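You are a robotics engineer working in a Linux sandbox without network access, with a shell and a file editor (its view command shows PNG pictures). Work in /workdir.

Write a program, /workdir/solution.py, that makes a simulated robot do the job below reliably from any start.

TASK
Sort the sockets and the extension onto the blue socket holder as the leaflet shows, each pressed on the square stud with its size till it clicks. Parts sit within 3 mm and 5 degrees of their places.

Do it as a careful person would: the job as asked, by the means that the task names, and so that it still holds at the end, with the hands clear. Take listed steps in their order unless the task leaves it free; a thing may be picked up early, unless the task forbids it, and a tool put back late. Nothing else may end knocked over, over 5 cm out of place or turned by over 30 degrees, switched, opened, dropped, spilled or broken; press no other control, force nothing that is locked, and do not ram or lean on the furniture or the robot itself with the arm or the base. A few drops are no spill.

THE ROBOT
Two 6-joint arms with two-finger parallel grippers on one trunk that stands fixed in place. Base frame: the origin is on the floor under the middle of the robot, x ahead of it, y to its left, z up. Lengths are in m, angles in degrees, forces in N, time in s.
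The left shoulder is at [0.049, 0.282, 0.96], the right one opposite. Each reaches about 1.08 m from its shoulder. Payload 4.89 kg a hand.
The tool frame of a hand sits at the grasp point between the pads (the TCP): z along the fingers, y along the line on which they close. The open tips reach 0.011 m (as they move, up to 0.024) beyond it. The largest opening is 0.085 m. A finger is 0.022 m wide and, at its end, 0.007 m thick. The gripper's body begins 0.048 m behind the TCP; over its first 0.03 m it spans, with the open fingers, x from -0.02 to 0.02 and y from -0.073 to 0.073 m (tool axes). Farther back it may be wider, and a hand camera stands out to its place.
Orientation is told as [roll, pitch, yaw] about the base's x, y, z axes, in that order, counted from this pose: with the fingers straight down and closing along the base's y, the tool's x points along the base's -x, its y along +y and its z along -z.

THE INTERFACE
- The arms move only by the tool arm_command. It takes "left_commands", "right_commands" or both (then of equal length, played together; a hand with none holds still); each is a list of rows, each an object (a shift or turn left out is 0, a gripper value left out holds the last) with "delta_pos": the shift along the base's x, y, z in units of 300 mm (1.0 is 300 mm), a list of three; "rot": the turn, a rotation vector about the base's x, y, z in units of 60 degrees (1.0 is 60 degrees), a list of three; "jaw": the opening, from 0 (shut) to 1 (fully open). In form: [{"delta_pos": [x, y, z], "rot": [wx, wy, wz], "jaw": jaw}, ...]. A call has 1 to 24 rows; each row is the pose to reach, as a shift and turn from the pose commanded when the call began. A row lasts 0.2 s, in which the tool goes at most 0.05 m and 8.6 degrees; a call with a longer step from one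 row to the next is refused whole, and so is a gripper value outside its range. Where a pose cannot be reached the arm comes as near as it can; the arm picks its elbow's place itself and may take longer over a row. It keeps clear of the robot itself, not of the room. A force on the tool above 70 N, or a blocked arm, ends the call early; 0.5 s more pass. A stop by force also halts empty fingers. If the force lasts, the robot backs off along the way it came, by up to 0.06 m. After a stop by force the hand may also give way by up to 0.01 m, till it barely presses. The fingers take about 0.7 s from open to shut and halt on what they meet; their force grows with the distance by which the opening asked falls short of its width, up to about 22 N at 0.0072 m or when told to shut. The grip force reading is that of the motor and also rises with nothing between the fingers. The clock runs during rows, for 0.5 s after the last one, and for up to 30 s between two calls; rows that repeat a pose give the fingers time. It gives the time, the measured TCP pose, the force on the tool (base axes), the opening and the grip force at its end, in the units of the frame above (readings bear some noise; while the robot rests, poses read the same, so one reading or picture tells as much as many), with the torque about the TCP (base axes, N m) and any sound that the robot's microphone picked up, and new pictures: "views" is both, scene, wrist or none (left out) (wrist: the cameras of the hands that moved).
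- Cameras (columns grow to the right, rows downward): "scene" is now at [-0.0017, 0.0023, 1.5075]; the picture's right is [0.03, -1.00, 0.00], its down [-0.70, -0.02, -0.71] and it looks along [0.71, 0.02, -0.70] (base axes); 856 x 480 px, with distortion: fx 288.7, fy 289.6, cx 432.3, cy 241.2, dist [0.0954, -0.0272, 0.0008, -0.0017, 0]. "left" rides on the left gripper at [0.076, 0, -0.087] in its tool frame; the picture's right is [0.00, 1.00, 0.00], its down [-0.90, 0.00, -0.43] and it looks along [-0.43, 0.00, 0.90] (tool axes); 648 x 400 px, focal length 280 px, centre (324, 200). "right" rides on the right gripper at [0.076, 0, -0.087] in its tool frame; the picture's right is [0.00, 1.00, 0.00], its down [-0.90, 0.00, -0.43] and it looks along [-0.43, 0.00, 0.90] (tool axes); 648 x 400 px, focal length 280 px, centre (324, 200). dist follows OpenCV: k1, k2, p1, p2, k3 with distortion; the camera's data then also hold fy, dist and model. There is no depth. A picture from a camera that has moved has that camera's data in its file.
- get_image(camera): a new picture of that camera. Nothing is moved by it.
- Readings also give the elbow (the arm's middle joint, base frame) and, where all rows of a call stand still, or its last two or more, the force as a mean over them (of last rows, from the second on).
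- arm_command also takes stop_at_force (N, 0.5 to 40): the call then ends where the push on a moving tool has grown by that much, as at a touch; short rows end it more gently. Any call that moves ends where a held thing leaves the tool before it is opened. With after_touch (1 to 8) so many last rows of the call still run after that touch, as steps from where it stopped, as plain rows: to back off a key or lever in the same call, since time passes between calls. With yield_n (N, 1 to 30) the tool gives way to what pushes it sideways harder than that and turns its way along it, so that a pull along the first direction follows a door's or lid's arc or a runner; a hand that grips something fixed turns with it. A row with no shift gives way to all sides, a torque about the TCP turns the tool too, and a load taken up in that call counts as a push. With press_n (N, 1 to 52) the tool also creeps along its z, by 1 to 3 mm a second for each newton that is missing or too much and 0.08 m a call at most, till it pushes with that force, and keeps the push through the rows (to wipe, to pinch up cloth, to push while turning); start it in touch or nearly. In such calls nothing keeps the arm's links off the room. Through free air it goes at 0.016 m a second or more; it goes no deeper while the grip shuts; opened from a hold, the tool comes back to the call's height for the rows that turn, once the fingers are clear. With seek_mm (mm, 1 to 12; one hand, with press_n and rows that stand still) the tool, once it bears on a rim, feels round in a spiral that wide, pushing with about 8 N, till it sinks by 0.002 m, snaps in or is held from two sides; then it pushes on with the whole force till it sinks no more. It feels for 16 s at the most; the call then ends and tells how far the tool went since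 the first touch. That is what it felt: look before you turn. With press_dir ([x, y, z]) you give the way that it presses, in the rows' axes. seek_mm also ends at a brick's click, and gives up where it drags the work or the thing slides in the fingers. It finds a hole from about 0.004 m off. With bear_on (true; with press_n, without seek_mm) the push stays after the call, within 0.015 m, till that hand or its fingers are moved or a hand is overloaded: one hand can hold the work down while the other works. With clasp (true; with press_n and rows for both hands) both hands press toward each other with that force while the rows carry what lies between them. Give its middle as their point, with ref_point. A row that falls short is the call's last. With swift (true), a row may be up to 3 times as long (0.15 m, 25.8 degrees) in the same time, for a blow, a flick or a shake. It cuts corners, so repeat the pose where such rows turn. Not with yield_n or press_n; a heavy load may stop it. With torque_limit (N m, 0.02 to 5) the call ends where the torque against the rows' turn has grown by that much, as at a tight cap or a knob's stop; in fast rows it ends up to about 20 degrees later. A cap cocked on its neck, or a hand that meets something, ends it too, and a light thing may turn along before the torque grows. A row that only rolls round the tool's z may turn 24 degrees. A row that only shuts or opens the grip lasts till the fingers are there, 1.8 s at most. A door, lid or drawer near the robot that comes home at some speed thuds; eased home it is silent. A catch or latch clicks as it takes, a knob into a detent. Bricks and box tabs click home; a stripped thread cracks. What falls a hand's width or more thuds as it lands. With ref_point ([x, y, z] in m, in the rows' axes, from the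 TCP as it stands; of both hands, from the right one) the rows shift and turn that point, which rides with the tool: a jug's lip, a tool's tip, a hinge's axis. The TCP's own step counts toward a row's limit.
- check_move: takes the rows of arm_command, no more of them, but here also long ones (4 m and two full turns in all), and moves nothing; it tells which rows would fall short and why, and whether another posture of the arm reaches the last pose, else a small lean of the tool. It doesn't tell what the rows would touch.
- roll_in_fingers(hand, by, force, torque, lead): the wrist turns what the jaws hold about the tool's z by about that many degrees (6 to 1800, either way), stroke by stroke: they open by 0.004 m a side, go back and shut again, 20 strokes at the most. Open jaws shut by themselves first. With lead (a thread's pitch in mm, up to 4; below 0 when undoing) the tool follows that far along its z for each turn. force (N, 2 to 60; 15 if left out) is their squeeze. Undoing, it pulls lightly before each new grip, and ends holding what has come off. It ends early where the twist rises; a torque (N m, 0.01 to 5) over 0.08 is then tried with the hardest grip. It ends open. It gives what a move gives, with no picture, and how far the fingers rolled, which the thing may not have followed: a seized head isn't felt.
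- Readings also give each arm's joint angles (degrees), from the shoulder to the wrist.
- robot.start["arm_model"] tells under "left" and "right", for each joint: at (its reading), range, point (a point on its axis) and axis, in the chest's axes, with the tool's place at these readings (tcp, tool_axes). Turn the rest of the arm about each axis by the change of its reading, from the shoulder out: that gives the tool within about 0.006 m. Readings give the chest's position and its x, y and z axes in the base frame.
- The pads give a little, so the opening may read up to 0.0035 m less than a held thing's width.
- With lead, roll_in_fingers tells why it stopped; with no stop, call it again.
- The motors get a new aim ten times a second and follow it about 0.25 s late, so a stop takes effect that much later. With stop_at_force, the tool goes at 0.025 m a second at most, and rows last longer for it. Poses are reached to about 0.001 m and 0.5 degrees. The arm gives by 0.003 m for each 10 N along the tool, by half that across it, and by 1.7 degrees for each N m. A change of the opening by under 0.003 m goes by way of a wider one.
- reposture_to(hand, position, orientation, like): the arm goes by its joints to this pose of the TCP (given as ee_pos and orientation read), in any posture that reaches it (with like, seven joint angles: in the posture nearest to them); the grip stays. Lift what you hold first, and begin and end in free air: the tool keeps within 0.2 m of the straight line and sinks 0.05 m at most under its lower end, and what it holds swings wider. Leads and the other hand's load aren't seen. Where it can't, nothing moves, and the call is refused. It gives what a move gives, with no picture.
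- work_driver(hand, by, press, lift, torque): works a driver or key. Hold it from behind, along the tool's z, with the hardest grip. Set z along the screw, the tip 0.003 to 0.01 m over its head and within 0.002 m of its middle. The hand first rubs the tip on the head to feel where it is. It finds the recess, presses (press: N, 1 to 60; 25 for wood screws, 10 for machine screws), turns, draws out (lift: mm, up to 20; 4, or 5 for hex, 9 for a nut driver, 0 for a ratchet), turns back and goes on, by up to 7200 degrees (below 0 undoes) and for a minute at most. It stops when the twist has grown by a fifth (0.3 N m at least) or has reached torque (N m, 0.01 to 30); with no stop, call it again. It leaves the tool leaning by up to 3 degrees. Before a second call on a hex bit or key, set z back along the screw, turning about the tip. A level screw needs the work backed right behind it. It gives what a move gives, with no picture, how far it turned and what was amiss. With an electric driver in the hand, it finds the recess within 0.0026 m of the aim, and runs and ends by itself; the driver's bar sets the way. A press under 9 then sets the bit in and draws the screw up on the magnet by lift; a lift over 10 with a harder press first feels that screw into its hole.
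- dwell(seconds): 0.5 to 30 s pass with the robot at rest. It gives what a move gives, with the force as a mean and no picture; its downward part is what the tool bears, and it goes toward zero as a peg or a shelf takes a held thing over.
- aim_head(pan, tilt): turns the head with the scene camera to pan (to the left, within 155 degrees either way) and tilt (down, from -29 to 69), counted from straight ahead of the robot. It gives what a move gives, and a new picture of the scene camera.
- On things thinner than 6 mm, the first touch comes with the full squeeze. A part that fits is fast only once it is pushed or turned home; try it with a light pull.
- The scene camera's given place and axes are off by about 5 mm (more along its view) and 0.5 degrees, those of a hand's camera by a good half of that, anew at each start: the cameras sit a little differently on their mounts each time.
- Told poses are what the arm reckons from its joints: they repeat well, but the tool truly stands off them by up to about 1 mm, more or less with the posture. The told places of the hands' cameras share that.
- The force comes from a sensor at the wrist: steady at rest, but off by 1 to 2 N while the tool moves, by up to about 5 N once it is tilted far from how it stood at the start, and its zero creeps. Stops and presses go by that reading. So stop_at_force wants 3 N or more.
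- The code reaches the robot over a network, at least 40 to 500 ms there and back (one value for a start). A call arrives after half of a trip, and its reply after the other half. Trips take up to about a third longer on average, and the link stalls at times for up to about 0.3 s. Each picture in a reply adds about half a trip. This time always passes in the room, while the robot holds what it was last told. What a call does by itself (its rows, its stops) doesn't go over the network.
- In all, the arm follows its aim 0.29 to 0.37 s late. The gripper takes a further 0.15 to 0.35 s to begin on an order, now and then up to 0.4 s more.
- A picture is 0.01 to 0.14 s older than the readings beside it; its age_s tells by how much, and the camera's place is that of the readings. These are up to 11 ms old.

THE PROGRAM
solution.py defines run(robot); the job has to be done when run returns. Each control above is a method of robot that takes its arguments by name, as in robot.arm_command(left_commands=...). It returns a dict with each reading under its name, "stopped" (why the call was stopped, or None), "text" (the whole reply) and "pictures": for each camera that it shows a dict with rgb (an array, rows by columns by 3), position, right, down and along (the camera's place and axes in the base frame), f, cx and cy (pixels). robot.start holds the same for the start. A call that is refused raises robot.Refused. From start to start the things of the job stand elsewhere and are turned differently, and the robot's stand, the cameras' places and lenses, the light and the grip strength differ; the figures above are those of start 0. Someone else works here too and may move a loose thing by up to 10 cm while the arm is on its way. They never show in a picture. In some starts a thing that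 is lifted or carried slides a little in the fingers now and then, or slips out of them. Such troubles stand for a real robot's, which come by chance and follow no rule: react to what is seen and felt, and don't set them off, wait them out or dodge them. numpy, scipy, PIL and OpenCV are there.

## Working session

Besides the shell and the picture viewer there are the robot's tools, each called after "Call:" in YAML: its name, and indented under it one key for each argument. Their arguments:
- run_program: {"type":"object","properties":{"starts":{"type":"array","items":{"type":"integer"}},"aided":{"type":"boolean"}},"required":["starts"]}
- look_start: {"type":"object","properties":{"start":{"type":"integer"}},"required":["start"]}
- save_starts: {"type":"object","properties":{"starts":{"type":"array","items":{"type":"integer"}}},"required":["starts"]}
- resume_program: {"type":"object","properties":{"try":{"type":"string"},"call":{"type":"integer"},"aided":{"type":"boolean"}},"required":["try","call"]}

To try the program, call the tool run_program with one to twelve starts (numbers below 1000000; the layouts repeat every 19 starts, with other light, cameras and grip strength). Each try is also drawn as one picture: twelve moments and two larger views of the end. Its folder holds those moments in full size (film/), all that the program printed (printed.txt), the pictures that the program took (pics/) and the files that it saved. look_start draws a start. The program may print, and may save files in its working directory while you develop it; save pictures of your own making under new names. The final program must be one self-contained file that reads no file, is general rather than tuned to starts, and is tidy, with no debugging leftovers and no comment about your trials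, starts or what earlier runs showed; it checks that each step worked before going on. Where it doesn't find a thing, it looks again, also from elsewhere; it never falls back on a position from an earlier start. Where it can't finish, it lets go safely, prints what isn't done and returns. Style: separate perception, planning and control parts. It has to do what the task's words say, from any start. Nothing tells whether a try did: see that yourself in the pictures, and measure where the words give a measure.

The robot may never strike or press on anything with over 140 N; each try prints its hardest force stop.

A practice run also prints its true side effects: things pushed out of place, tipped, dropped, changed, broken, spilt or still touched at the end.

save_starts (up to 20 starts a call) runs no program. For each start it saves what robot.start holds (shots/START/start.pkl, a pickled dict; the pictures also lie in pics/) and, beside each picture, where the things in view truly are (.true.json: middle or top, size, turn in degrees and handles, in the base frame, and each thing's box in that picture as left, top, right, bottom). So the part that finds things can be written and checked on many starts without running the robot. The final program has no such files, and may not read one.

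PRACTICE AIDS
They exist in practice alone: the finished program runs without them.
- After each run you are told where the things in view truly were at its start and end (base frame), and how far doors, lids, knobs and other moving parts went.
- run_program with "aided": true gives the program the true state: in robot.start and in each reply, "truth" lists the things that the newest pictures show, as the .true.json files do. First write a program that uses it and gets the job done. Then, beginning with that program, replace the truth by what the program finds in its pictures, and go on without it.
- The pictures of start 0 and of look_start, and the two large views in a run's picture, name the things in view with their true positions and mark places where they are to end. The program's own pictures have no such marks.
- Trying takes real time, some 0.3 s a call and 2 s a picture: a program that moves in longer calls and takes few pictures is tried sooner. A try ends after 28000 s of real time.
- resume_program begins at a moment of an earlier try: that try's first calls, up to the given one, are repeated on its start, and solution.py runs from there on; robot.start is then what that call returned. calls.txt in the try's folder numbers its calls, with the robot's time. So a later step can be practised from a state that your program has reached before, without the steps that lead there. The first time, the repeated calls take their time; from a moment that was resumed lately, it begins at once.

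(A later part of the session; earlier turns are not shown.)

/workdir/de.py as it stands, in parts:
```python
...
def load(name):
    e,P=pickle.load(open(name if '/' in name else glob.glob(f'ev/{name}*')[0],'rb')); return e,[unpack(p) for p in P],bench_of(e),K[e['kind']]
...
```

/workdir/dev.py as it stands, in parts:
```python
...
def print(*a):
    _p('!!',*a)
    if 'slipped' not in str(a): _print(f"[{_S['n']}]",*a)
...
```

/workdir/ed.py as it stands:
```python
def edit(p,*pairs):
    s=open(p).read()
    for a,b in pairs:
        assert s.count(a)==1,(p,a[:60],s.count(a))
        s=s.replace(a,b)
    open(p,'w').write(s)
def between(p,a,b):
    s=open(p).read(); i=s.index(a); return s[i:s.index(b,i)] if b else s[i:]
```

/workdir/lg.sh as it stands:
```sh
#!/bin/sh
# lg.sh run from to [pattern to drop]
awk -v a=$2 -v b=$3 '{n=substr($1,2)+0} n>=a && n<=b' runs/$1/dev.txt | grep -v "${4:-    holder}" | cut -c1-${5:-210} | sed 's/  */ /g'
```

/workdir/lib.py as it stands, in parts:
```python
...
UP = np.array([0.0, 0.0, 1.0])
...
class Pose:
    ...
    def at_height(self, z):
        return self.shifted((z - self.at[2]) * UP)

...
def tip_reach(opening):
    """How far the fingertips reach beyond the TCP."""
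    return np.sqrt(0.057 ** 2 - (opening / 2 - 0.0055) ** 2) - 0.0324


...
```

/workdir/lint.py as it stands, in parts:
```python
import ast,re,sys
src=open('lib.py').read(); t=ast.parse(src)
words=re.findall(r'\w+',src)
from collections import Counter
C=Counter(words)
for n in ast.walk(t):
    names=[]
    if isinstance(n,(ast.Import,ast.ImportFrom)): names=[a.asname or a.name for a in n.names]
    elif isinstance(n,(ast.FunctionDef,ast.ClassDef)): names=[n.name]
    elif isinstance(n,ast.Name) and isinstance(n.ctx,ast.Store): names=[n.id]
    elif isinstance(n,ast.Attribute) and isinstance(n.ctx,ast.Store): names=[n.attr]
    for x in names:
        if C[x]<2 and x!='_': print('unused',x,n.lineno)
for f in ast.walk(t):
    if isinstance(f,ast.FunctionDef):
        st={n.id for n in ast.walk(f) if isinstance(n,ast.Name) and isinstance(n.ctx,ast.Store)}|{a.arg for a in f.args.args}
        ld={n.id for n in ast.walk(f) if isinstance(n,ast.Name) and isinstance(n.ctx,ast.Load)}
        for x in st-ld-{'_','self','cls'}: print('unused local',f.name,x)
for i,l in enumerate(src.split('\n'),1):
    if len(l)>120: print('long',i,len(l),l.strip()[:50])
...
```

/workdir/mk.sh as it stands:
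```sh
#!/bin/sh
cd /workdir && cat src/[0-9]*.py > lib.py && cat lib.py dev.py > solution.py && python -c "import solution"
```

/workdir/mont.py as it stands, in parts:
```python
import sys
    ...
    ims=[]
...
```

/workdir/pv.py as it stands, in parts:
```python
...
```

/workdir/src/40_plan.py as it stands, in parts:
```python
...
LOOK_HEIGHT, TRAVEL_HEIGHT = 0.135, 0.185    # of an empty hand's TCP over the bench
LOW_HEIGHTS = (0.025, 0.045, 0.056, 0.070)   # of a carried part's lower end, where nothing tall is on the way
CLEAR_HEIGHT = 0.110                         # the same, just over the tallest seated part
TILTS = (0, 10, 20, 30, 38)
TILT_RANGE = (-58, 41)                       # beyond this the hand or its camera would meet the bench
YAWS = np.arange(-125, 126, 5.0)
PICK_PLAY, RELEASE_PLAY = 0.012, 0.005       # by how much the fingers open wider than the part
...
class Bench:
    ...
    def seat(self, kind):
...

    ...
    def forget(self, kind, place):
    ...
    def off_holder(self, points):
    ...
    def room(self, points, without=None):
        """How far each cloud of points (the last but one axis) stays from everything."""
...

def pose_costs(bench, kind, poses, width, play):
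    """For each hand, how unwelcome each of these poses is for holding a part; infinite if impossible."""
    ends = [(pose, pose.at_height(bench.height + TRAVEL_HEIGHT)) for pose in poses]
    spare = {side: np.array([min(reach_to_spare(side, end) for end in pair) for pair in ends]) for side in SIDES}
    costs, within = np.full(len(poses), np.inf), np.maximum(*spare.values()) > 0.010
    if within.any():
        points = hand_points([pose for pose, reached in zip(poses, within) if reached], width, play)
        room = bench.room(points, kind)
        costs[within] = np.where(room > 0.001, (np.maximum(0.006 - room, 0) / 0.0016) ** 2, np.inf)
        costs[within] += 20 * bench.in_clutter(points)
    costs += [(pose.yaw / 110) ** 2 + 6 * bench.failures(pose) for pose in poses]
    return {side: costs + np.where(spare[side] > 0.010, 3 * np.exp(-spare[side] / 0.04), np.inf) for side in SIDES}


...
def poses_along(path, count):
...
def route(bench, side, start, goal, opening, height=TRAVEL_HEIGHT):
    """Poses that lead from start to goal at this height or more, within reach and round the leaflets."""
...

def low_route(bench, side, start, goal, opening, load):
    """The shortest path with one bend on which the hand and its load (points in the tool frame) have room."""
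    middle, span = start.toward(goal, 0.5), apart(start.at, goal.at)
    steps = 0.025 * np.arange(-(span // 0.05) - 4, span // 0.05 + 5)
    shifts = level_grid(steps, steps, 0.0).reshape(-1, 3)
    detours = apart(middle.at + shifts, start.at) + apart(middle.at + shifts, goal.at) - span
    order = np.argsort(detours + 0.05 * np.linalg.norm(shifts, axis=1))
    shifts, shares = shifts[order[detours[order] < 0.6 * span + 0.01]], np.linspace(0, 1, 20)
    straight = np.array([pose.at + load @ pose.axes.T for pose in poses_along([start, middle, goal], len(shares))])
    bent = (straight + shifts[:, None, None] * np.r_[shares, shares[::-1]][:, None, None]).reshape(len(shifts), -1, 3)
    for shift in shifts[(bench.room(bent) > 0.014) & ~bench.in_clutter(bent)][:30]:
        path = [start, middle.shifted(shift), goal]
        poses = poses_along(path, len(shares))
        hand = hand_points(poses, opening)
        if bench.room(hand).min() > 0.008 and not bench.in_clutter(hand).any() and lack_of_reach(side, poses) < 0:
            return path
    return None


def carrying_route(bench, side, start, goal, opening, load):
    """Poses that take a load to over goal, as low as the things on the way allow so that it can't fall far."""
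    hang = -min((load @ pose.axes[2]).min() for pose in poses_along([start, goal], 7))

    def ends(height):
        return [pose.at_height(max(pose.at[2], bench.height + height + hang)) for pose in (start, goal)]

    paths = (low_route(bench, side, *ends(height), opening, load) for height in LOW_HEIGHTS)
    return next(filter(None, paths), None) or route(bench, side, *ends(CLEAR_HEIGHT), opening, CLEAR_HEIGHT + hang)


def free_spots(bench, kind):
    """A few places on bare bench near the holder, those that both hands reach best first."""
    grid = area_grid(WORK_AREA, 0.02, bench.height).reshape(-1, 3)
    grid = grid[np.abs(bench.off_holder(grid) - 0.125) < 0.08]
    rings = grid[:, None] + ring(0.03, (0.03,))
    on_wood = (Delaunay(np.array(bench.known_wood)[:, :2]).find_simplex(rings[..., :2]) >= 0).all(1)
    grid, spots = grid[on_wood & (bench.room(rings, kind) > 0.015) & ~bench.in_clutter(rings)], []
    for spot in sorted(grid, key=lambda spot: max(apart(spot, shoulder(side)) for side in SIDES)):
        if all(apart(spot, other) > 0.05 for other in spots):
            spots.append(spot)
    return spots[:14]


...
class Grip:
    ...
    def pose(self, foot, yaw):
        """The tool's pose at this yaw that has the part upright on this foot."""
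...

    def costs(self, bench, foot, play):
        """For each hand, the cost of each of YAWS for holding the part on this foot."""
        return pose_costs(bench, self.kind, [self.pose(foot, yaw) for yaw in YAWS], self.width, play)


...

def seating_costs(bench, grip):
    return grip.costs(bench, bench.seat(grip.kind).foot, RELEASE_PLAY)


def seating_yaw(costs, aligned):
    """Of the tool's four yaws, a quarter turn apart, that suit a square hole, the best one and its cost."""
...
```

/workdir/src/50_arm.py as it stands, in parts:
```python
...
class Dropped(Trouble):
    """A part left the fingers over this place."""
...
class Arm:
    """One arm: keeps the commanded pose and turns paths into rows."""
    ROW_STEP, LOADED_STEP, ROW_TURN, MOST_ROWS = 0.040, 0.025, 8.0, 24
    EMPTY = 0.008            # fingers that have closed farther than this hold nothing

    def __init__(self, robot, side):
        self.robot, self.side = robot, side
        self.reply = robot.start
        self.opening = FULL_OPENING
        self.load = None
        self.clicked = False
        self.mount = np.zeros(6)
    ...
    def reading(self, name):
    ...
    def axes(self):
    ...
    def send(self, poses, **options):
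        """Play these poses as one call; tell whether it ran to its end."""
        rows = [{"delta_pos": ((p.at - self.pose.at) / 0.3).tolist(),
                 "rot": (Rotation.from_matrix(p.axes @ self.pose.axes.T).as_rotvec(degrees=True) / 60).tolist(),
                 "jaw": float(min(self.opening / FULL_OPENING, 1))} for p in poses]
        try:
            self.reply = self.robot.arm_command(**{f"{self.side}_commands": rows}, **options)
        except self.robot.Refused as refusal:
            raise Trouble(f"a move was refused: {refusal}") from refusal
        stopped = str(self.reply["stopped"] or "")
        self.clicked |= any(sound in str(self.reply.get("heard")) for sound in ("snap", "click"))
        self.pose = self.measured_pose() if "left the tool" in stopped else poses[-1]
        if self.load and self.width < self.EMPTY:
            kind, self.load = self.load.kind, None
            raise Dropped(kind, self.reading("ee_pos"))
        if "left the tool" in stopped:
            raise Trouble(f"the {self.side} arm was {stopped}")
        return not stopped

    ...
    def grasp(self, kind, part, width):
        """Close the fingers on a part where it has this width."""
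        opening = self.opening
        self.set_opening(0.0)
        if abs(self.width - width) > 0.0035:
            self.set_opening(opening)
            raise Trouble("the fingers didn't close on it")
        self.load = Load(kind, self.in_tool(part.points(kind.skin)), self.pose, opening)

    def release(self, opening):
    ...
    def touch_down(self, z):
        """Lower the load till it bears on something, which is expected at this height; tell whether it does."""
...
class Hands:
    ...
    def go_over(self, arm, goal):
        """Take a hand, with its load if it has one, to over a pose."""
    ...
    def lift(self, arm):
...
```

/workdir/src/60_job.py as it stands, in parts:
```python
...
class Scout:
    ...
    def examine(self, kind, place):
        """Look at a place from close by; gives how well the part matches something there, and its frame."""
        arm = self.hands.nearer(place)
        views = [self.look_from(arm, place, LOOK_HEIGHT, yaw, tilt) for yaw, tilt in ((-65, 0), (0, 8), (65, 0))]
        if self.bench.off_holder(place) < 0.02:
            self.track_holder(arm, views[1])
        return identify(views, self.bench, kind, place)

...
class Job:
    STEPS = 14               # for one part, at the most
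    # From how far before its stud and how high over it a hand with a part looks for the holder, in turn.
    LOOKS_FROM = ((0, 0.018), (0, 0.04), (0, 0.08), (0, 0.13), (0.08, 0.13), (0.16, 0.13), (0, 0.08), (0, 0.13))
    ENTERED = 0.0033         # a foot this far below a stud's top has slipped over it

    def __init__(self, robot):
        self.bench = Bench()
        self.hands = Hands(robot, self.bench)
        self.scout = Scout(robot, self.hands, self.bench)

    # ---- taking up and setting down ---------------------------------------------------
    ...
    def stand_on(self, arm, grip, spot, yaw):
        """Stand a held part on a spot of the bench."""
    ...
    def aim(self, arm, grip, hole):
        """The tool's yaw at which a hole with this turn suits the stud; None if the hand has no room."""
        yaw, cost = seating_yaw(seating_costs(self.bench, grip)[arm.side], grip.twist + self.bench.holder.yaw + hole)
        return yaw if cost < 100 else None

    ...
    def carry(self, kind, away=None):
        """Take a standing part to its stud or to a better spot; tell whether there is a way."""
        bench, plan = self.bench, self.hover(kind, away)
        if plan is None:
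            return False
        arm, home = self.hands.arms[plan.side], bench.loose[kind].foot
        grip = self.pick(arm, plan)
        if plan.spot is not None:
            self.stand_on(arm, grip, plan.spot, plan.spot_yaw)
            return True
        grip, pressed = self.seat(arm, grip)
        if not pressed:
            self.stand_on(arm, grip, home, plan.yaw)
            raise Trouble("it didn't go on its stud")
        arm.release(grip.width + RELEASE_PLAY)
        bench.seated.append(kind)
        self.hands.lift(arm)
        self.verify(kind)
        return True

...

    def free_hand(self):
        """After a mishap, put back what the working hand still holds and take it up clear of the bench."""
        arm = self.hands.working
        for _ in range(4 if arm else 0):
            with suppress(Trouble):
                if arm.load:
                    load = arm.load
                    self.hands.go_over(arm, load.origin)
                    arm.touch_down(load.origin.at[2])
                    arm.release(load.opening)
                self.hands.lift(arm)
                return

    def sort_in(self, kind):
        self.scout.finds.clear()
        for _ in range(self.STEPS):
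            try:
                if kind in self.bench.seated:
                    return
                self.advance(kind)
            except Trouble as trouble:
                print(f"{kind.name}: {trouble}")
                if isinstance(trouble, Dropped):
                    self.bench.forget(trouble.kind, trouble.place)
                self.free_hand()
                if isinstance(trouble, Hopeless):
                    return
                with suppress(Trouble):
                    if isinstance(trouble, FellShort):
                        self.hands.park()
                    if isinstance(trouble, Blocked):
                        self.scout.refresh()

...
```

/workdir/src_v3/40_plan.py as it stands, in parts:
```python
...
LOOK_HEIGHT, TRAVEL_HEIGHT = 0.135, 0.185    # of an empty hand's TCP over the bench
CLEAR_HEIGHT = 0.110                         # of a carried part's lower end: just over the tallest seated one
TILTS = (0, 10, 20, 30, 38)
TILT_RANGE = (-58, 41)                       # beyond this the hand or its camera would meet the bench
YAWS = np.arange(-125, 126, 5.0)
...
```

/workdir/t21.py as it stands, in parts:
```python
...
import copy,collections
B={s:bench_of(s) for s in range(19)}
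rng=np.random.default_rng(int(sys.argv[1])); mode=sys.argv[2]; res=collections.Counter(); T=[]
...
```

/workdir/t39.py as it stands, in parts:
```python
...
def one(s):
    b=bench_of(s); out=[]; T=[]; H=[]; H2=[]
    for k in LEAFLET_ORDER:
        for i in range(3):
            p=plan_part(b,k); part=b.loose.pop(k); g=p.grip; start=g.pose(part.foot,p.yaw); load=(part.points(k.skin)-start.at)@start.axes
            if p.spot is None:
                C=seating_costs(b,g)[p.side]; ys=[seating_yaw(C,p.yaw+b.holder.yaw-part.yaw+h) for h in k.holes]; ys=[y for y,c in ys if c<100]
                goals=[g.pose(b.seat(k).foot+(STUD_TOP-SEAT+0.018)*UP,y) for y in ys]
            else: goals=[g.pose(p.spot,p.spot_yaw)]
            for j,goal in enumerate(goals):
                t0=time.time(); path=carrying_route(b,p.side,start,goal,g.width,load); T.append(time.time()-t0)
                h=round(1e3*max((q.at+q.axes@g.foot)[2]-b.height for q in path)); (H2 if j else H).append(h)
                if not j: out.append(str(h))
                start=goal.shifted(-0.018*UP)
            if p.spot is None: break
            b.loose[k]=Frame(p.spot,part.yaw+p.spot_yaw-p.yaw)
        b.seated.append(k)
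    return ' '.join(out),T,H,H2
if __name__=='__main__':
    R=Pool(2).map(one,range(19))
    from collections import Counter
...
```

```bash
cd /workdir && ./lg.sh 020_start56 260 375 "likely\|standing\|route\|grip" 130 | head -40; python - <<'E'
import pickle
C=pickle.load(open('runs/020_start56/calls.pkl','rb'))
for i in [*range(112,118),*range(207,215)]:
    n,k,o=C[i]
    if n=='arm_command': print(i+1,{a:(len(b) if isinstance(b,list) else b) for a,b in k.items()},o.get('left_ee_pos'),o.get('left_gripper_width'),o.get('left_wrist_force'),o.get('heard'),(o.get('stopped') or '')[:60])
E
python pv.py 020_start56 0.55 3 206 211 218
```

```text
[274] IDENTIFY deep socket 19 at [874.6 83.8 784. ] -> 0.1 (([874.2, 84.7, 740.6]), 'tip', 0, 'hd', 0)
[281] IDENTIFY deep socket 19 at [875.2 83.8 784. ] -> 0.1 (([872.9, 84.6, 740.6]), 'tip', 0, 'hd', 0)
[288] IDENTIFY deep socket 19 at [874.6 84. 783.9] -> 0.11 (([872.9, 84.2, 740.6]), 'tip', 0, 'hd', 0)
[323] IDENTIFY deep socket 19 at [848.3 -11.8 752.5] -> 0.1 (([833.7, -50. , 754.5]), 'tip', 90, 'hd', 71)
[330] IDENTIFY deep socket 19 at [874.6 83.6 783.5] -> 0.1 (([872.7, 84.6, 740.6]), 'tip', 0, 'hd', 0)
[337] IDENTIFY deep socket 19 at [875.1 83.8 784. ] -> 0.13 (([846.5, 81.7, 754.5]), 'tip', 90, 'hd', -1)
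[337] !! deep socket 19: it isn't to be seen on the bench
[343] !! deep socket 21: it isn't where it was
[350] IDENTIFY deep socket 21 at [873. -16. 740.8] -> 0.69 (([885.5, -17.8, 740.6]), 'tip', 0, 'hd', 0)
[352] deep socket 21 plan right tilt 10 yaw 15.0 foot [ 7.6 0. 57.1] cost 3.3 spot None at [885.4 -17.9 740.9]
[358] grasp w 0.0302
[361] holder [755.4 77.6 740.3] -85.58 0.06
[361] holder [755.9 77.5 739.7] -85.58 0.1
[361] holder [752.3 79.4 742. ] -87.12 0.1
[361] find_holder (([827. , 89.6, 740.6]), (-100.0))
[361] holder [826.4 88.3 740.7] -100.79 0.88
[363] holder [826.6 88. 740.6] -100.81 0.95
[366] holder [826.3 88. 740.7] -100.81 0.96
[369] TRY -1.1 depth 0.6 off [-0.6 -0.1]
[371] holder [826.6 88.1 740.7] -100.8 0.83
[371] holder [826.6 88.1 740.7] -100.79 0.84
[371] holder [826.6 88.1 740.7] -100.79 0.84
[374] holder [826.1 88. 741. ] -100.79 0.84
[374] holder [826.1 88. 741. ] -100.78 0.85
[374] holder [826.1 88. 741. ] -100.79 0.84
114 {'left_commands': 7} [0.7919, 0.0769, 0.8423] 0.0277 [-0.5, 0.0, -2.1] None 
115 {'left_commands': 2, 'stop_at_force': 6} [0.7922, 0.077, 0.8338] 0.0155 [-0.4, -0.7, -0.2] None 
117 {'left_commands': 18} [0.7922, 0.0771, 0.8336] 0.0 [-0.3, -0.2, 0.0] None stopped in row 1 (left hand): the held thing left the tool; 
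118 {'left_commands': 6} [0.7923, 0.077, 0.925] 0.0 [-0.5, 0.2, -0.6] None 
208 {'left_commands': 10, 'stop_at_force': 5} [0.7948, 0.0804, 0.8242] 0.0277 [0.3, 0.2, -2.4] None stopped in row 8 (left hand): the force on the tool changed 
209 {'left_commands': 24} [0.7936, 0.0793, 0.8431] 0.0281 [0.3, 0.6, -0.5] None 
210 {'left_commands': 1} [0.7935, 0.0792, 0.8431] 0.0281 [0.3, 0.6, -0.4] None 
212 {'left_commands': 11} [0.8753, 0.0868, 0.836] 0.0281 [8.5, -8.3, 19.3] None 
213 {'left_commands': 7, 'stop_at_force': 6} [0.8756, 0.0866, 0.8356] 0.0281 [0.7, 0.3, 0.1] None stopped in row 3 (left hand): the force on the tool changed 
214 {'left_commands': 2} [0.8756, 0.0866, 0.8355] 0.0403 [-0.1, 0.6, 0.1] None 
215 {'left_commands': 6} [0.8758, 0.0864, 0.9252] 0.0403 [0.0, 0.3, -0.8] None 
['s/241_left.png', 's/246_left.png', 's/253_left.png']
```

View /workdir/pics/m.png

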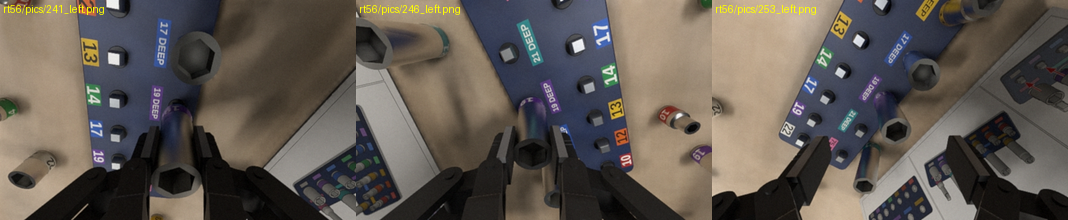

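```bash
cd /workdir && python t38.py 020; python t37.py 020; ./lg.sh 020_start53 372 410 "likely\|    holder" 150; echo; ./lg.sh 020_start57 400 470 "likely\|    holder\|route" 150 | head -60
```

```text
52 deep socket 17 slipped calls after grasp 2 rows 24 stopped in row 23  heard None | next [None, None]
52 deep socket 17 slipped calls after grasp 2 rows 18 stopped in row 9 ( heard None | next [None, None]
52 deep socket 19 slipped calls after grasp 2 rows 24 stopped in row 10  heard None | next [None, None]
52 deep socket 21 isn't seen to be calls after grasp 3 rows 18  heard None | next [None, None]
52 socket 13 slipped calls after grasp 2 rows 20 stopped in row 16  heard None | next [None, None]
52 socket 19 slipped calls after grasp 2 rows 21 stopped in row 9 ( heard None | next [None, None]
56 deep socket 19 isn't seen to be calls after grasp 23 rows 2  heard None | next [None, None]
56 deep socket 19 isn't seen to be calls after grasp 11 rows 1  heard None | next [None, None]
60 deep socket 21 isn't seen to be calls after grasp 30 rows 2  heard None | next [None, None]
65 socket 22 slipped calls after grasp 2 rows 22 stopped in row 8 ( heard None | next [None, None]
52 d17 z100 H d111 t90 | 52 d17 z105 H d57 t0 | 52 d19 z114 b d73 t0 | 52 13 z69 b d58 t0 | 52 19 z91 b d64 t0 | 65 22 z84 b d55 t0
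[372] PRESS snap True [ 0.5 -0.9 -0.8]
[375] standing (([-0.2, 0.2, 0.3]), (-29.9)) 0.89
[378] standing (([-1.6, -1.8, -0.6]), (-4.3)) 0.93
[378] socket 22 plan right tilt 0 yaw 5.0 foot [ 0. 0. 45.7] cost 7.8 spot None at [ 699.4 -113.8 740.1]
[383] standing (([0. , 0.1, 0.2]), (-0.1)) 0.86
[385] !! socket 22: the fingers didn't close on it
[392] IDENTIFY socket 22 at [ 699.4 -113.8 740.1] -> 0.55 (([ 699.7, -114.2, 740.3]), 'tip', 0, 'hd', 0)
[394] standing (([-0.2, -0.2, -0.1]), (4.2)) 0.92
[394] socket 22 plan right tilt 0 yaw 10.0 foot [ 0. 0. 45.7] cost 7.6 spot None at [ 699.5 -114.4 740.2]
[399] standing (([-0.1, -0. , 0.1]), (-0.3)) 0.79
[401] !! socket 22: the fingers didn't close on it
[408] IDENTIFY socket 22 at [ 699.5 -114.4 740.2] -> 0.61 (([ 699.4, -114.1, 740.3]), 'tip', 0, 'hd', 0)
[410] standing (([ 0.1, -0. , 0.2]), (9.8)) 0.85
[410] socket 22 plan right tilt 0 yaw -15.0 foot [ 0. 0. 45.7] cost 7.7 spot None at [ 699.5 -114.1 740.5]

[400] grip [ 0.6 -0.4 44.6] 0.5 -24.3 q 0.81 w 0.0317 
[403] grip [ 0.2 -0.5 44.8] 0.1 -24.1 q 0.76 w 0.0317 
[406] TRY 29.9 depth 0.8 off [ 0.2 -0.2]
[408] grip [ 0.5 -0.2 44.6] 0.4 -24.1 q 0.79 w 0.0317 
[411] grip [-0.1 -0.3 44.6] 0.2 -24.1 q 0.82 w 0.0317 
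[414] TRY -30.2 depth 0.5 off [ 0. -0.]
[416] grip [ 0.7 -0.4 44.9] 0.3 -24.2 q 0.85 w 0.0317 
[419] grip [ 0.7 -0.2 44.5] 0.4 -24.1 q 0.79 w 0.0317 
[422] TRY 29.8 depth 0.7 off [ 0. -0.1]
[424] grip [ 0.4 -0.2 44.7] 0.5 -24.0 q 0.82 w 0.0317 
[427] grip [ 0.2 -0.3 44.8] 0.4 -24.1 q 0.81 w 0.0317 
[430] TRY -30.1 depth 0.9 off [-0.2 0.1]
[432] grip [ 0.2 -0.3 44.2] 0.4 -24.0 q 0.78 w 0.0317 
[435] grip [ 0.4 -0.3 44.8] 0.4 -23.9 q 0.81 w 0.0317 
[439] STOP stopped in row 3 (right hand): it sank and bears again, or is held from two sides; the commanded pose is now the measured one
[439] TRY -30.6 seek depth 0.7 off [ 0.2 -1.3]
[441] grip [ 1.7 -0.3 44.3] 2.2 -23.7 q 0.82 w 0.0311 
[444] grip [ 1.1 0. 44.6] 1.9 -23.6 q 0.82 w 0.0311 
[448] TRY 26.2 seek depth 1.1 off [ 1.5 -0.3]
[451] grip [ 2. -0.8 46.2] 4.7 0.3 q 0.74 w 0.0275 
[454] touch_down True 1.0
[456] !! socket 22: it didn't go on its stud
[459] standing (([ 1.2, 0.9, -0.1]), (-0.3)) 0.93
[459] socket 22 plan right tilt 0 yaw 10.0 foot [ 0. 0. 45.7] cost 8.5 spot None at [ 759.9 -305.7 739. ]
[464] standing (([-0.4, 0.1, 0.5]), (0.1)) 0.85
[466] !! socket 22: the fingers didn't close on it
```

```bash
cd /workdir && ./lg.sh 020_start57 380 403 "likely\|    holder" 150 | head -30; ./lg.sh 020_start57 466 781 "likely\|    holder\|route\|grip\|standing" 130 | head -70; grep -h "grasp w" runs/0{19,20}*/dev.txt | awk '{print $NF}' | sort | uniq -c | awk '{printf "%s:%s ",$2,$1}'
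```

```text
[380] grip [ 3.4 0. 32.9] 10.0 3.0 q 0.78 w 0.0281 
[383] TRY -2.9 depth 4.9 off [ 0.2 -0.1]
[384] PRESS snap True [ 1.1 -0.4 -3.3]
[387] standing (([-0.2, -0.1, 0.3]), (0.0)) 0.83
[390] standing (([ 1.6, 1.4, -0.6]), (29.0)) 0.89
[390] socket 22 plan right tilt 0 yaw 5.0 foot [ 0. 0. 45.7] cost 8.5 spot None at [ 758.6 -306.6 739.1]
[395] standing (([-0. , 0.2, 0.3]), (-0.2)) 0.79
[396] grasp w 0.0317
[397] grip [-0.4 -0.3 45. ] -0.2 -24.1 q 0.92 w 0.0317 
[397] route h 56 len 523
[400] grip [ 0.6 -0.4 44.6] 0.5 -24.3 q 0.81 w 0.0317 
[400] route h 56 len 0
[403] grip [ 0.2 -0.5 44.8] 0.1 -24.1 q 0.76 w 0.0317 
[466] !! socket 22: the fingers didn't close on it
[473] IDENTIFY socket 22 at [ 759.9 -305.7 739. ] -> 0.62 (([ 760.4, -307.2, 739.9]), 'tip', 0, 'hd', 0)
[475] socket 22 plan right tilt 0 yaw -15.0 foot [ 0. 0. 45.7] cost 8.5 spot None at [ 760.2 -307. 739. ]
[481] grasp w 0.0317
[491] TRY 29.6 depth 0.8 off [ 0.2 -0. ]
[499] TRY -30.1 depth 0.8 off [-0.2 -0.2]
[507] TRY 29.7 depth 1.0 off [ 0.1 -0.3]
[515] TRY -30.0 depth 0.7 off [-0.4 -0.2]
[524] TRY 28.4 seek depth 2.0 off [ 2.4 -0.1]
[533] STOP stopped in row 3 (right hand): it sank and bears again, or is held from two sides; the commanded pose is now the measur
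[533] TRY -23.1 seek depth -1.6 off [ 2.1 -3.2]
[539] touch_down True 1.0
[541] !! socket 22: it didn't go on its stud
[544] socket 22 plan right tilt 0 yaw -10.0 foot [ 0. 0. 45.7] cost 8.6 spot None at [ 761. -304.3 739. ]
[551] !! socket 22: the fingers didn't close on it
[558] IDENTIFY socket 22 at [ 761. -304.3 739. ] -> 0.62 (([ 760.9, -304.3, 739.9]), 'tip', 0, 'hd', 0)
[560] socket 22 plan right tilt 0 yaw -5.0 foot [ 0. 0. 45.7] cost 8.5 spot None at [ 760.8 -304.1 739.3]
[567] !! socket 22: the fingers didn't close on it
[574] IDENTIFY socket 22 at [ 760.8 -304.1 739.3] -> 0.61 (([ 760.4, -304.8, 739.9]), 'tip', 0, 'hd', 0)
[576] socket 22 plan right tilt 0 yaw 0.0 foot [ 0. 0. 45.7] cost 8.6 spot None at [ 760.5 -304.7 739.1]
[583] !! socket 22: the fingers didn't close on it
[590] IDENTIFY socket 22 at [ 760.5 -304.7 739.1] -> 0.61 (([ 760.1, -305.6, 739.9]), 'tip', 0, 'hd', 0)
[604] IDENTIFY socket 22 at [ 759.4 -304.9 758.1] -> 0.59 (([ 760. , -305.7, 739.9]), 'tip', 0, 'hd', 0)
[611] IDENTIFY socket 22 at [ 759.4 -304.9 757.9] -> 0.62 (([ 760. , -305.6, 739.9]), 'tip', 0, 'hd', 0)
[643] IDENTIFY socket 22 at [ 759.4 -304.9 758.1] -> 0.59 (([ 760. , -305.7, 739.9]), 'tip', 0, 'hd', 0)
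[650] IDENTIFY socket 22 at [ 736.1 -555.5 753.9] -> 0.26 (([ 663.7, -560.5, 755.7]), 'tip', 90, 'hd', -1)
[657] IDENTIFY socket 22 at [ 682.7 -560.8 755.7] -> 0.28 (([ 663.8, -561.9, 755.7]), 'tip', 90, 'hd', 3)
[664] IDENTIFY socket 22 at [526.2 49.9 754. ] -> 0.18 (([447.7, 80.3, 755.7]), 'tip', 90, 'hd', 3)
[699] IDENTIFY socket 22 at [ 759.4 -304.8 758.2] -> 0.6 (([ 760. , -305.6, 739.9]), 'tip', 0, 'hd', 0)
[706] IDENTIFY socket 22 at [ 740.2 -557.7 751.9] -> 0.22 (([ 769.6, -545.9, 755.7]), 'tip', 90, 'hd', -88)
[713] IDENTIFY socket 22 at [ 698.8 -555. 754.2] -> 0.27 (([ 679.5, -543. , 755.7]), 'tip', 90, 'hd', -90)
[713] !! socket 22: it isn't to be seen on the bench
[715] find_holder None
[741] IDENTIFY socket 22 at [ 760.5 -304.7 739.1] -> 0.59 (([ 760. , -305.7, 739.6]), 'tip', 0, 'hd', 0)
[743] socket 22 plan right tilt 0 yaw 5.0 foot [ 0. 0. 45.7] cost 8.5 spot None at [ 759.9 -305.7 739. ]
[750] !! socket 22: the fingers didn't close on it
[757] IDENTIFY socket 22 at [ 759.9 -305.7 739. ] -> 0.62 (([ 759.9, -307. , 739.6]), 'tip', 0, 'hd', 0)
[759] socket 22 plan right tilt 0 yaw -15.0 foot [ 0. 0. 45.7] cost 8.6 spot None at [ 760.3 -306.9 739.1]
[765] grasp w 0.0311
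[775] TRY 5.5 depth 3.9 off [0.4 0.2]
[776] PRESS snap True [ 0.8 -0. -1.4]
[781] !! All parts are on their studs.
0.0155:1 0.0156:1 0.0157:3 0.016:1 0.0167:2 0.0168:1 0.0169:1 0.017:2 0.0172:1 0.0173:4 0.0223:5 0.0224:4 0.0226:1 0.0227:11 0.0228:31 0.0229:22 0.023:2 0.0231:1 0.0232:4 0.0248:3 0.0251:2 0.0252:22 0.0253:8 0.0255:3 0.0256:1 0.0274:2 0.0275:9 0.0276:3 0.0277:11 0.0279:7 0.028:1 0.0281:15 0.0299:6 0.03:2 0.0301:2 0.0302:1 0.0303:6 0.0304:3 0.0311:5 0.0312:1 0.0313:2 0.0315:2 0.0316:4 0.0317:5 0.0768:1 
```

```bash
cd /workdir && python - <<'E'
from ed import *
p='src/40_plan.py'
edit(p,
('''LOW_HEIGHTS = (0.025, 0.045, 0.056, 0.070)   # of a carried part's lower end, where nothing tall is on the way
CLEAR_HEIGHT = 0.110                         # the same, just over the tallest seated part
''','''CLEAR_HEIGHT = 0.110                         # of a carried part's lower end: just over the tallest seated one
LOW_HEIGHTS = (0.016, 0.043, 0.055, 0.070)   # the same where nothing tall is on the way, should the part slide down
'''),
('''def low_route(bench, side, start, goal, opening, load):
    """The shortest path with one bend on which the hand and its load (points in the tool frame) have room."""
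''','''def low_route(bench, side, start, goal, opening, load, sag):
    """The shortest path with one bend that has room for the hand, and for its load even if that slides down by sag."""
'''),
('''    straight = np.array([pose.at + load @ pose.axes.T for pose in poses_along([start, middle, goal], len(shares))])
''','''    straight = np.array([pose.at + load @ pose.axes.T - sag * UP for pose in poses_along([start, middle, goal], 20)])
'''),
(between(p,'def carrying_route','def free_spots'),'''def carrying_route(bench, side, start, goal, opening, load):
    """Poses that take a load (points in the tool frame) to over goal.

    They keep it low, so that it can't fall far, but not so low that it would drag if it slid in the fingers.
    """
    def ends(height):
        return [pose.at_height(max(pose.at[2], bench.height + height + hang)) for pose in (start, goal)]

    ups = np.array([pose.axes[2] for pose in poses_along([start, goal], 7)])
    hang, in_fingers = -(ups @ load.T).min(), (ups @ (load - (0, 0, tip_reach(opening))).T).max()
    sag = max(in_fingers - 0.012, 0.0)
    paths = (low_route(bench, side, *ends(height + sag), opening, load, sag)
             for height in LOW_HEIGHTS if height + sag < CLEAR_HEIGHT)
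    return next(filter(None, paths), None) or route(bench, side, *ends(CLEAR_HEIGHT), opening, CLEAR_HEIGHT + hang)


'''),
('def pose_costs(bench, kind, poses, width, play):','def pose_costs(bench, kind, poses, width, play, least_room=0.001):'),
('np.where(room > 0.001, (np.maximum','np.where(room > least_room, (np.maximum'),
('''    def costs(self, bench, foot, play):
        """For each hand, the cost of each of YAWS for holding the part on this foot."""
        return pose_costs(bench, self.kind, [self.pose(foot, yaw) for yaw in YAWS], self.width, play)
''','''    def costs(self, bench, foot, play, **limits):
        """For each hand, the cost of each of YAWS for holding the part on this foot."""
        return pose_costs(bench, self.kind, [self.pose(foot, yaw) for yaw in YAWS], self.width, play, **limits)
'''),
('''def seating_costs(bench, grip):
    return grip.costs(bench, bench.seat(grip.kind).foot, RELEASE_PLAY)
''','''def seating_costs(bench, grip, **limits):
    return grip.costs(bench, bench.seat(grip.kind).foot, RELEASE_PLAY, **limits)
'''))
edit('src/50_arm.py',
('''            raise Dropped(kind, self.reading("ee_pos"))
''','''            row = np.argmin([np.linalg.norm(pose.at - self.reading("ee_pos")) for pose in poses])
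            raise Dropped(kind, poses[max(row - self.LAG, 0)].at)
'''),
('''    EMPTY = 0.008 ''','''    LAG = 2                  # rows that pass before a loss is felt
    EMPTY = 0.008 '''),
('if abs(self.width - width) > 0.0035:','if not 0.75 * width < self.width < width + 0.0035:'))
edit('src/60_job.py',
('''        yaw, cost = seating_yaw(seating_costs(self.bench, grip)[arm.side], grip.twist + self.bench.holder.yaw + hole)
''','''        costs = seating_costs(self.bench, grip, least_room=-0.001)[arm.side]
        yaw, cost = seating_yaw(costs, grip.twist + self.bench.holder.yaw + hole)
'''),
('if self.bench.off_holder(place) < 0.02:','if self.bench.off_holder(place) < 0.12:'),
('''            self.stand_on(arm, grip, home, plan.yaw)
''','''            self.stand_on(arm, grip, home, plan.yaw)
            bench.failed_poses.append(plan.grip.pose(home, plan.yaw))
'''),
(between('src/60_job.py','            with suppress(Trouble):\n                if arm.load:','    def sort_in'),'''            try:
                if arm.load:
                    load = arm.load
                    self.hands.go_over(arm, load.origin)
                    arm.touch_down(load.origin.at[2])
                    arm.release(load.opening)
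                self.hands.lift(arm)
                return
            except Trouble as trouble:
                self.note(trouble)

'''),
('''                print(f"{kind.name}: {trouble}")
                if isinstance(trouble, Dropped):
                    self.bench.forget(trouble.kind, trouble.place)
''','''                print(f"{kind.name}: {trouble}")
                self.note(trouble)
'''),
('''    def free_hand(self):
''','''    def note(self, trouble):
        if isinstance(trouble, Dropped):
            self.bench.forget(trouble.kind, trouble.place)

    def free_hand(self):
'''),
('((0, 0.018), (0, 0.04), (0, 0.08), (0, 0.13),','((0, 0.02), (0, 0.06), (0, 0.09), (0, 0.13),'),
('(0.16, 0.13), (0, 0.08), (0, 0.13))','(0.16, 0.13), (0, 0.09), (0, 0.13))'))
E
./mk.sh; python lint.py; sed -i 's/for s in range(19)/for s in range(19)/; s/R=Pool(2).map(one,range(19))/R=Pool(2).map(one,range(10))/; s/h=round(1e3\*max/h=5*round(200*max/' t39.py; python t39.py
```

```text
75 75 75 75 70 65 60 110 60 110 60 45
75 75 75 75 70 60 75 110 60 60 35 60 55
75 75 75 75 70 60 90 60 60 60 45 45
75 75 75 75 70 60 60 60 60 60 35 60 55
75 75 75 75 70 60 60 60 60 60 60 55
75 75 75 75 70 60 75 60 60 60 60 55
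75 75 75 75 70 60 60 60 60 60 60 110
75 75 75 75 70 60 60 60 60 60 60 55
carry [(35, 2), (45, 3), (55, 7), (60, 49), (65, 1), (70, 10), (75, 43), (90, 3), (110, 4)] turn [(45, 6), (55, 16), (60, 114), (75, 82), (80, 2)] time [0.03 0.43 1.66]
```

```bash
cd /workdir && ls && wc -l src/*.py && ./mk.sh && python lint.py && cat dev.py
```

```text
base.py
build.sh
cal.pkl
calL4.npy
cases.pkl
cols.pkl
dd.py
de.py
dev.py
ds.py
ed.py
ev
fit0.py
hand.py
leaflets.pkl
lg.sh
lib.py
lib_v3.py
lint.py
look4.py
mk.sh
mont.py
o1.txt
o2.txt
pics
prof.py
pv.py
runs
shots
solution.py
src
src_v1
src_v2
src_v3
start0
summ.py
t1.py
t10.py
t11.py
t12.py
t13.py
t14.py
t15.py
t16.py
t17.py
t18.py
t19.py
t2.py
t20.py
t21.py
t22.py
t23.py
t24.pkl
t24.py
t25.py
t26.py
t27.py
t28.py
t29.py
t3.py
t30.py
t31.py
t32.py
t33.pkl
t33.py
t34.py
t35.pkl
t35.py
t36.py
t37.py
t38.py
t39.py
t4.py
t5.py
t6.py
t7.py
t8.py
t9.py
t_mech.py
tl.py
x_collect.py
x_drop.py
x_knock.py
   232 src/10_things.py
   349 src/20_view.py
   201 src/30_parts.py
   216 src/35_fallen.py
   453 src/40_plan.py
   243 src/50_arm.py
   472 src/60_job.py
  2166 total


# ---- development logging (not part of the final program) ----
import pickle as _pickle, time as _time, traceback as _tb
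np.set_printoptions(precision=1, suppress=True, linewidth=200)
_FAULT=0.0
_CAP=6000
_REPEAT={'socket 22':2}
_LOG=[]; _CALLS=[]; _S={'n':0,'pics':0,'doom':None,'faults':0}; _EV=[]
def _p(*a):
    line=' '.join(str(x) for x in a).replace('np.float64','').replace('np.int64','').replace('array','')
    _LOG.append(f"[{_S['n']}] "+line)
_print=print
def print(*a):
    _p('!!',*a)
    if 'slipped' not in str(a): _print(f"[{_S['n']}]",*a)
class _Robot:
    def __init__(s,r): s._r=r; s.start=r.start; s.Refused=r.Refused; s.truth={}
    def __getattr__(s,name):
        f=getattr(s._r,name)
        def g(**k):
            d=_S['doom']
            if d and name=='arm_command' and len(k)==1 and d[0].load and d[0].side+'_commands' in k:
                key=d[0].side+'_commands'; rows=k[key]
                if d[1]<len(rows):
                    k={key:[dict(r,jaw=min(1,(d[0].width+.015)/.085)) if i>=d[1] else r for i,r in enumerate(rows)]}
                    f(**k); _S['n']+=1; _S['doom']=None; _S['faults']+=1; _p('FAULT')
                    k={key:[{'jaw':0.0}]}
                else: d[1]-=len(rows)
            if _time.time()-_S['t0']>_CAP and not _S.get('capped'): _S['capped']=1; raise RuntimeError('cap')
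            out=f(**k); _S['n']+=1
            if out.get('truth') is not None: _note_truth(out['truth'])
            _CALLS.append((name,k,{a:b for a,b in out.items() if a not in ('pictures','text')}))
            if out.get('heard') and out['heard']!='snap': _p('HEARD',out['heard'])
            if out.get('stopped') and 'as much as was asked' not in out['stopped']: _p('STOP',out['stopped'])
            return out
        return g
def _wrap(obj,name,after):
    f=obj[name] if isinstance(obj,dict) else getattr(obj,name)
    def g(*a,**k):
        r=f(*a,**k); after(r,*a,**k); return r
    if isinstance(obj,dict): obj[name]=g
    else: setattr(obj,name,staticmethod(g) if isinstance(obj.__dict__[name],staticmethod) else g)
_G=globals()
def _fr(r): return r and (r.foot*1e3,'tip',round(r.tipped),'hd',round(heading(r.axes[:,2])))
def _doom(r,arm,*a):
    n=arm.load.kind.name; left=_S.setdefault('left',{}); left.setdefault(n,_REPEAT.get(n,int(_S['rng'].random()<_FAULT)) if _FAULT else 0)
    _S['doom']=[arm,int(_S['rng'].integers(1,40))] if left[n]>0 and not _S.get('rescuing') else None
    if _S['doom']: left[n]-=1
    _S['rescuing']=False
    _p('   grasp w',arm.width)
_wrap(Arm,'grasp',_doom)
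_wrap(_G,'carrying_route',lambda r,b,side,s,g,o,load:_p('   route h',round(1e3*max((p.at+load@p.axes.T)[:,2].min()-b.height for p in r)),'len',round(1e3*sum(apart(p.at,q.at) for p,q in zip(r,r[1:])))))
_wrap(_G,'fit_part',lambda r,*a,**k:_S.update(q=r[1]))
_wrap(_G,'fit_holder',lambda r,v,g,*a,**k:_p('   holder',r[1].foot*1e3,round(r[1].yaw,2),round(r[0],2),*((r[2][:3]*1e3,np.degrees(r[2][3:])) if k.get('calibrate') else ())))
_wrap(_G,'find_holder',lambda r,*a,**k:_p('   find_holder',r and (r.foot*1e3,r.yaw)))
_wrap(_G,'measure_standing',lambda r,v,k,g,*a:_p('   standing',r and ((r.foot-g.foot)*1e3,round(wrap(r.yaw-g.yaw,360/k.corners),1)),round(_S['q'],2)))
_wrap(_G,'identify',lambda r,v,b,k,pl:_p('  IDENTIFY',k.name,'at',pl*1e3,'->',round(r[0],2),_fr(r[1])))
_wrap(_G,'likely_places',lambda r,v,*a:_p('   likely',len(v),[p[:2]*1e3 for p in r[:3]]))
_wrap(_G,'plan_press',lambda r,b,k:(_p('  PRESSTOP',r and (r.side,r.yaw,r.grip.tilt),_fr(b.loose.get(k))),_EV.append('top')))
_wrap(_G,'plan_rescue',lambda r,b,k:(_p('  RESCUE',r and (r.side,round(r.cost,1),'w',r.width,r.play,'take',r.take.at*1e3,round(r.take.yaw),r.take.tilt,'leave',r.leave.at*1e3,r.leave.yaw,round(r.leave.tilt),r.upright)),_EV.append('none' if not r else 'up' if r.upright else 'lay')))
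_wrap(Scout,'watch_grip',lambda r,arm,v,g:_p('   grip',r.foot*1e3,round(r.tilt,1),round(r.twist,1),'q',round(_S['q'],2),'w',arm.width,'CHANGED' if np.linalg.norm(r.foot-g.foot)>.0025 else ''))
_wrap(Job,'hover',lambda r,s,k,a:_p(k.name,'plan',*((r.side,'tilt',r.grip.tilt,'yaw',r.yaw,'foot',r.grip.foot*1e3,'cost',round(r.cost,1),'spot',r.spot) if r else ('NONE',)),'at',s.bench.loose[k].foot*1e3))
_wrap(Job,'try_on',lambda r,s,arm,g,yaw,seek:_p('  TRY',round(arm.pose.yaw,1),'seek' if seek else '','depth',round(r*1e3,1),'off',(arm.point(g.foot)-s.bench.seat(g.kind).foot)[:2]*1e3))
_wrap(Job,'press_home',lambda r,s,arm,g:_p('  PRESS','snap' if arm.clicked else 'SILENT',r,(arm.point(g.foot)-s.bench.seat(g.kind).foot)*1e3))
_wrap(Scout,'note_standing',lambda r,s,v:_p('  note_standing missing',[x.name for x in LEAFLET_ORDER if x not in s.bench.loose and x not in s.bench.seated]))
_wrap(Arm,'touch_down',lambda r,s,z:_p('   touch_down',r,round((s.pose.at[2]-z)*1e3,1)))
_wrap(_G,'plan_rescue',lambda r,b,k:_S.update(rescuing=bool(r)))
_DUMP=[]; _TRUTH={}
def _note_truth(T):
    T=T if isinstance(T,list) else T['things']
    _S['truth']=[{k:t.get(k) for k in ('centre','size','yaw','tilt')} for t in T if 'banded' in t['name']]
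    _S.setdefault('truths',[]).append(_S['truth'])
def _pack(v):
    d={k:x for k,x in v.__dict__.items() if k not in ('rgb','light')}; d['png']=cv2.imencode('.png',v.rgb.astype(np.uint8))[1]; return d
_PACKED={}
def _dump(tag):
    def after(r,views,b,k,place):
        if len(_PACKED)>160: return
        for v in views:
            if not hasattr(v,'_id'): v._id=len(_PACKED); _PACKED[v._id]=_pack(v)
        f=lambda x:(x.foot,x.yaw,x.lean)
        _DUMP.append(dict(tag=tag,call=_S['n'],views=[v._id for v in views],kind=k.name,place=place,holder=f(b.holder),leaflets=[f(l) for l in b.leaflets],
            clutter=b.clutter,wood=b.known_wood,loose={a.name:f(x) for a,x in b.loose.items()},seated=[a.name for a in b.seated],truths=_S.get('truths',[])[-len(views):]))
    return after
_wrap(_G,'identify',_dump('identify')); _wrap(_G,'likely_places',_dump('sweep'))
_run=run
def run(robot):
    t0=_S['t0']=_time.time(); _S['rng']=np.random.default_rng(int(robot.start['left_ee_pos'][0]*1e4))
    try: _run(_Robot(robot))
    except Exception: _p(_tb.format_exc()); _print(_tb.format_exc()[-600:])
    _pickle.dump(_CALLS,open('calls.pkl','wb'))
    _pickle.dump((_DUMP,_PACKED),open('dump.pkl','wb'))
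    open('dev.txt','w').write('\n'.join(_LOG)+'\n')
    _print('snaps',sum('PRESS snap' in l for l in _LOG),'tries',sum('TRY' in l for l in _LOG),'seeks',sum('seek depth' in l for l in _LOG),'slides',sum('CHANGED' in l for l in _LOG),'faults',_S['faults'],*_EV,'real',round(_time.time()-t0))
```

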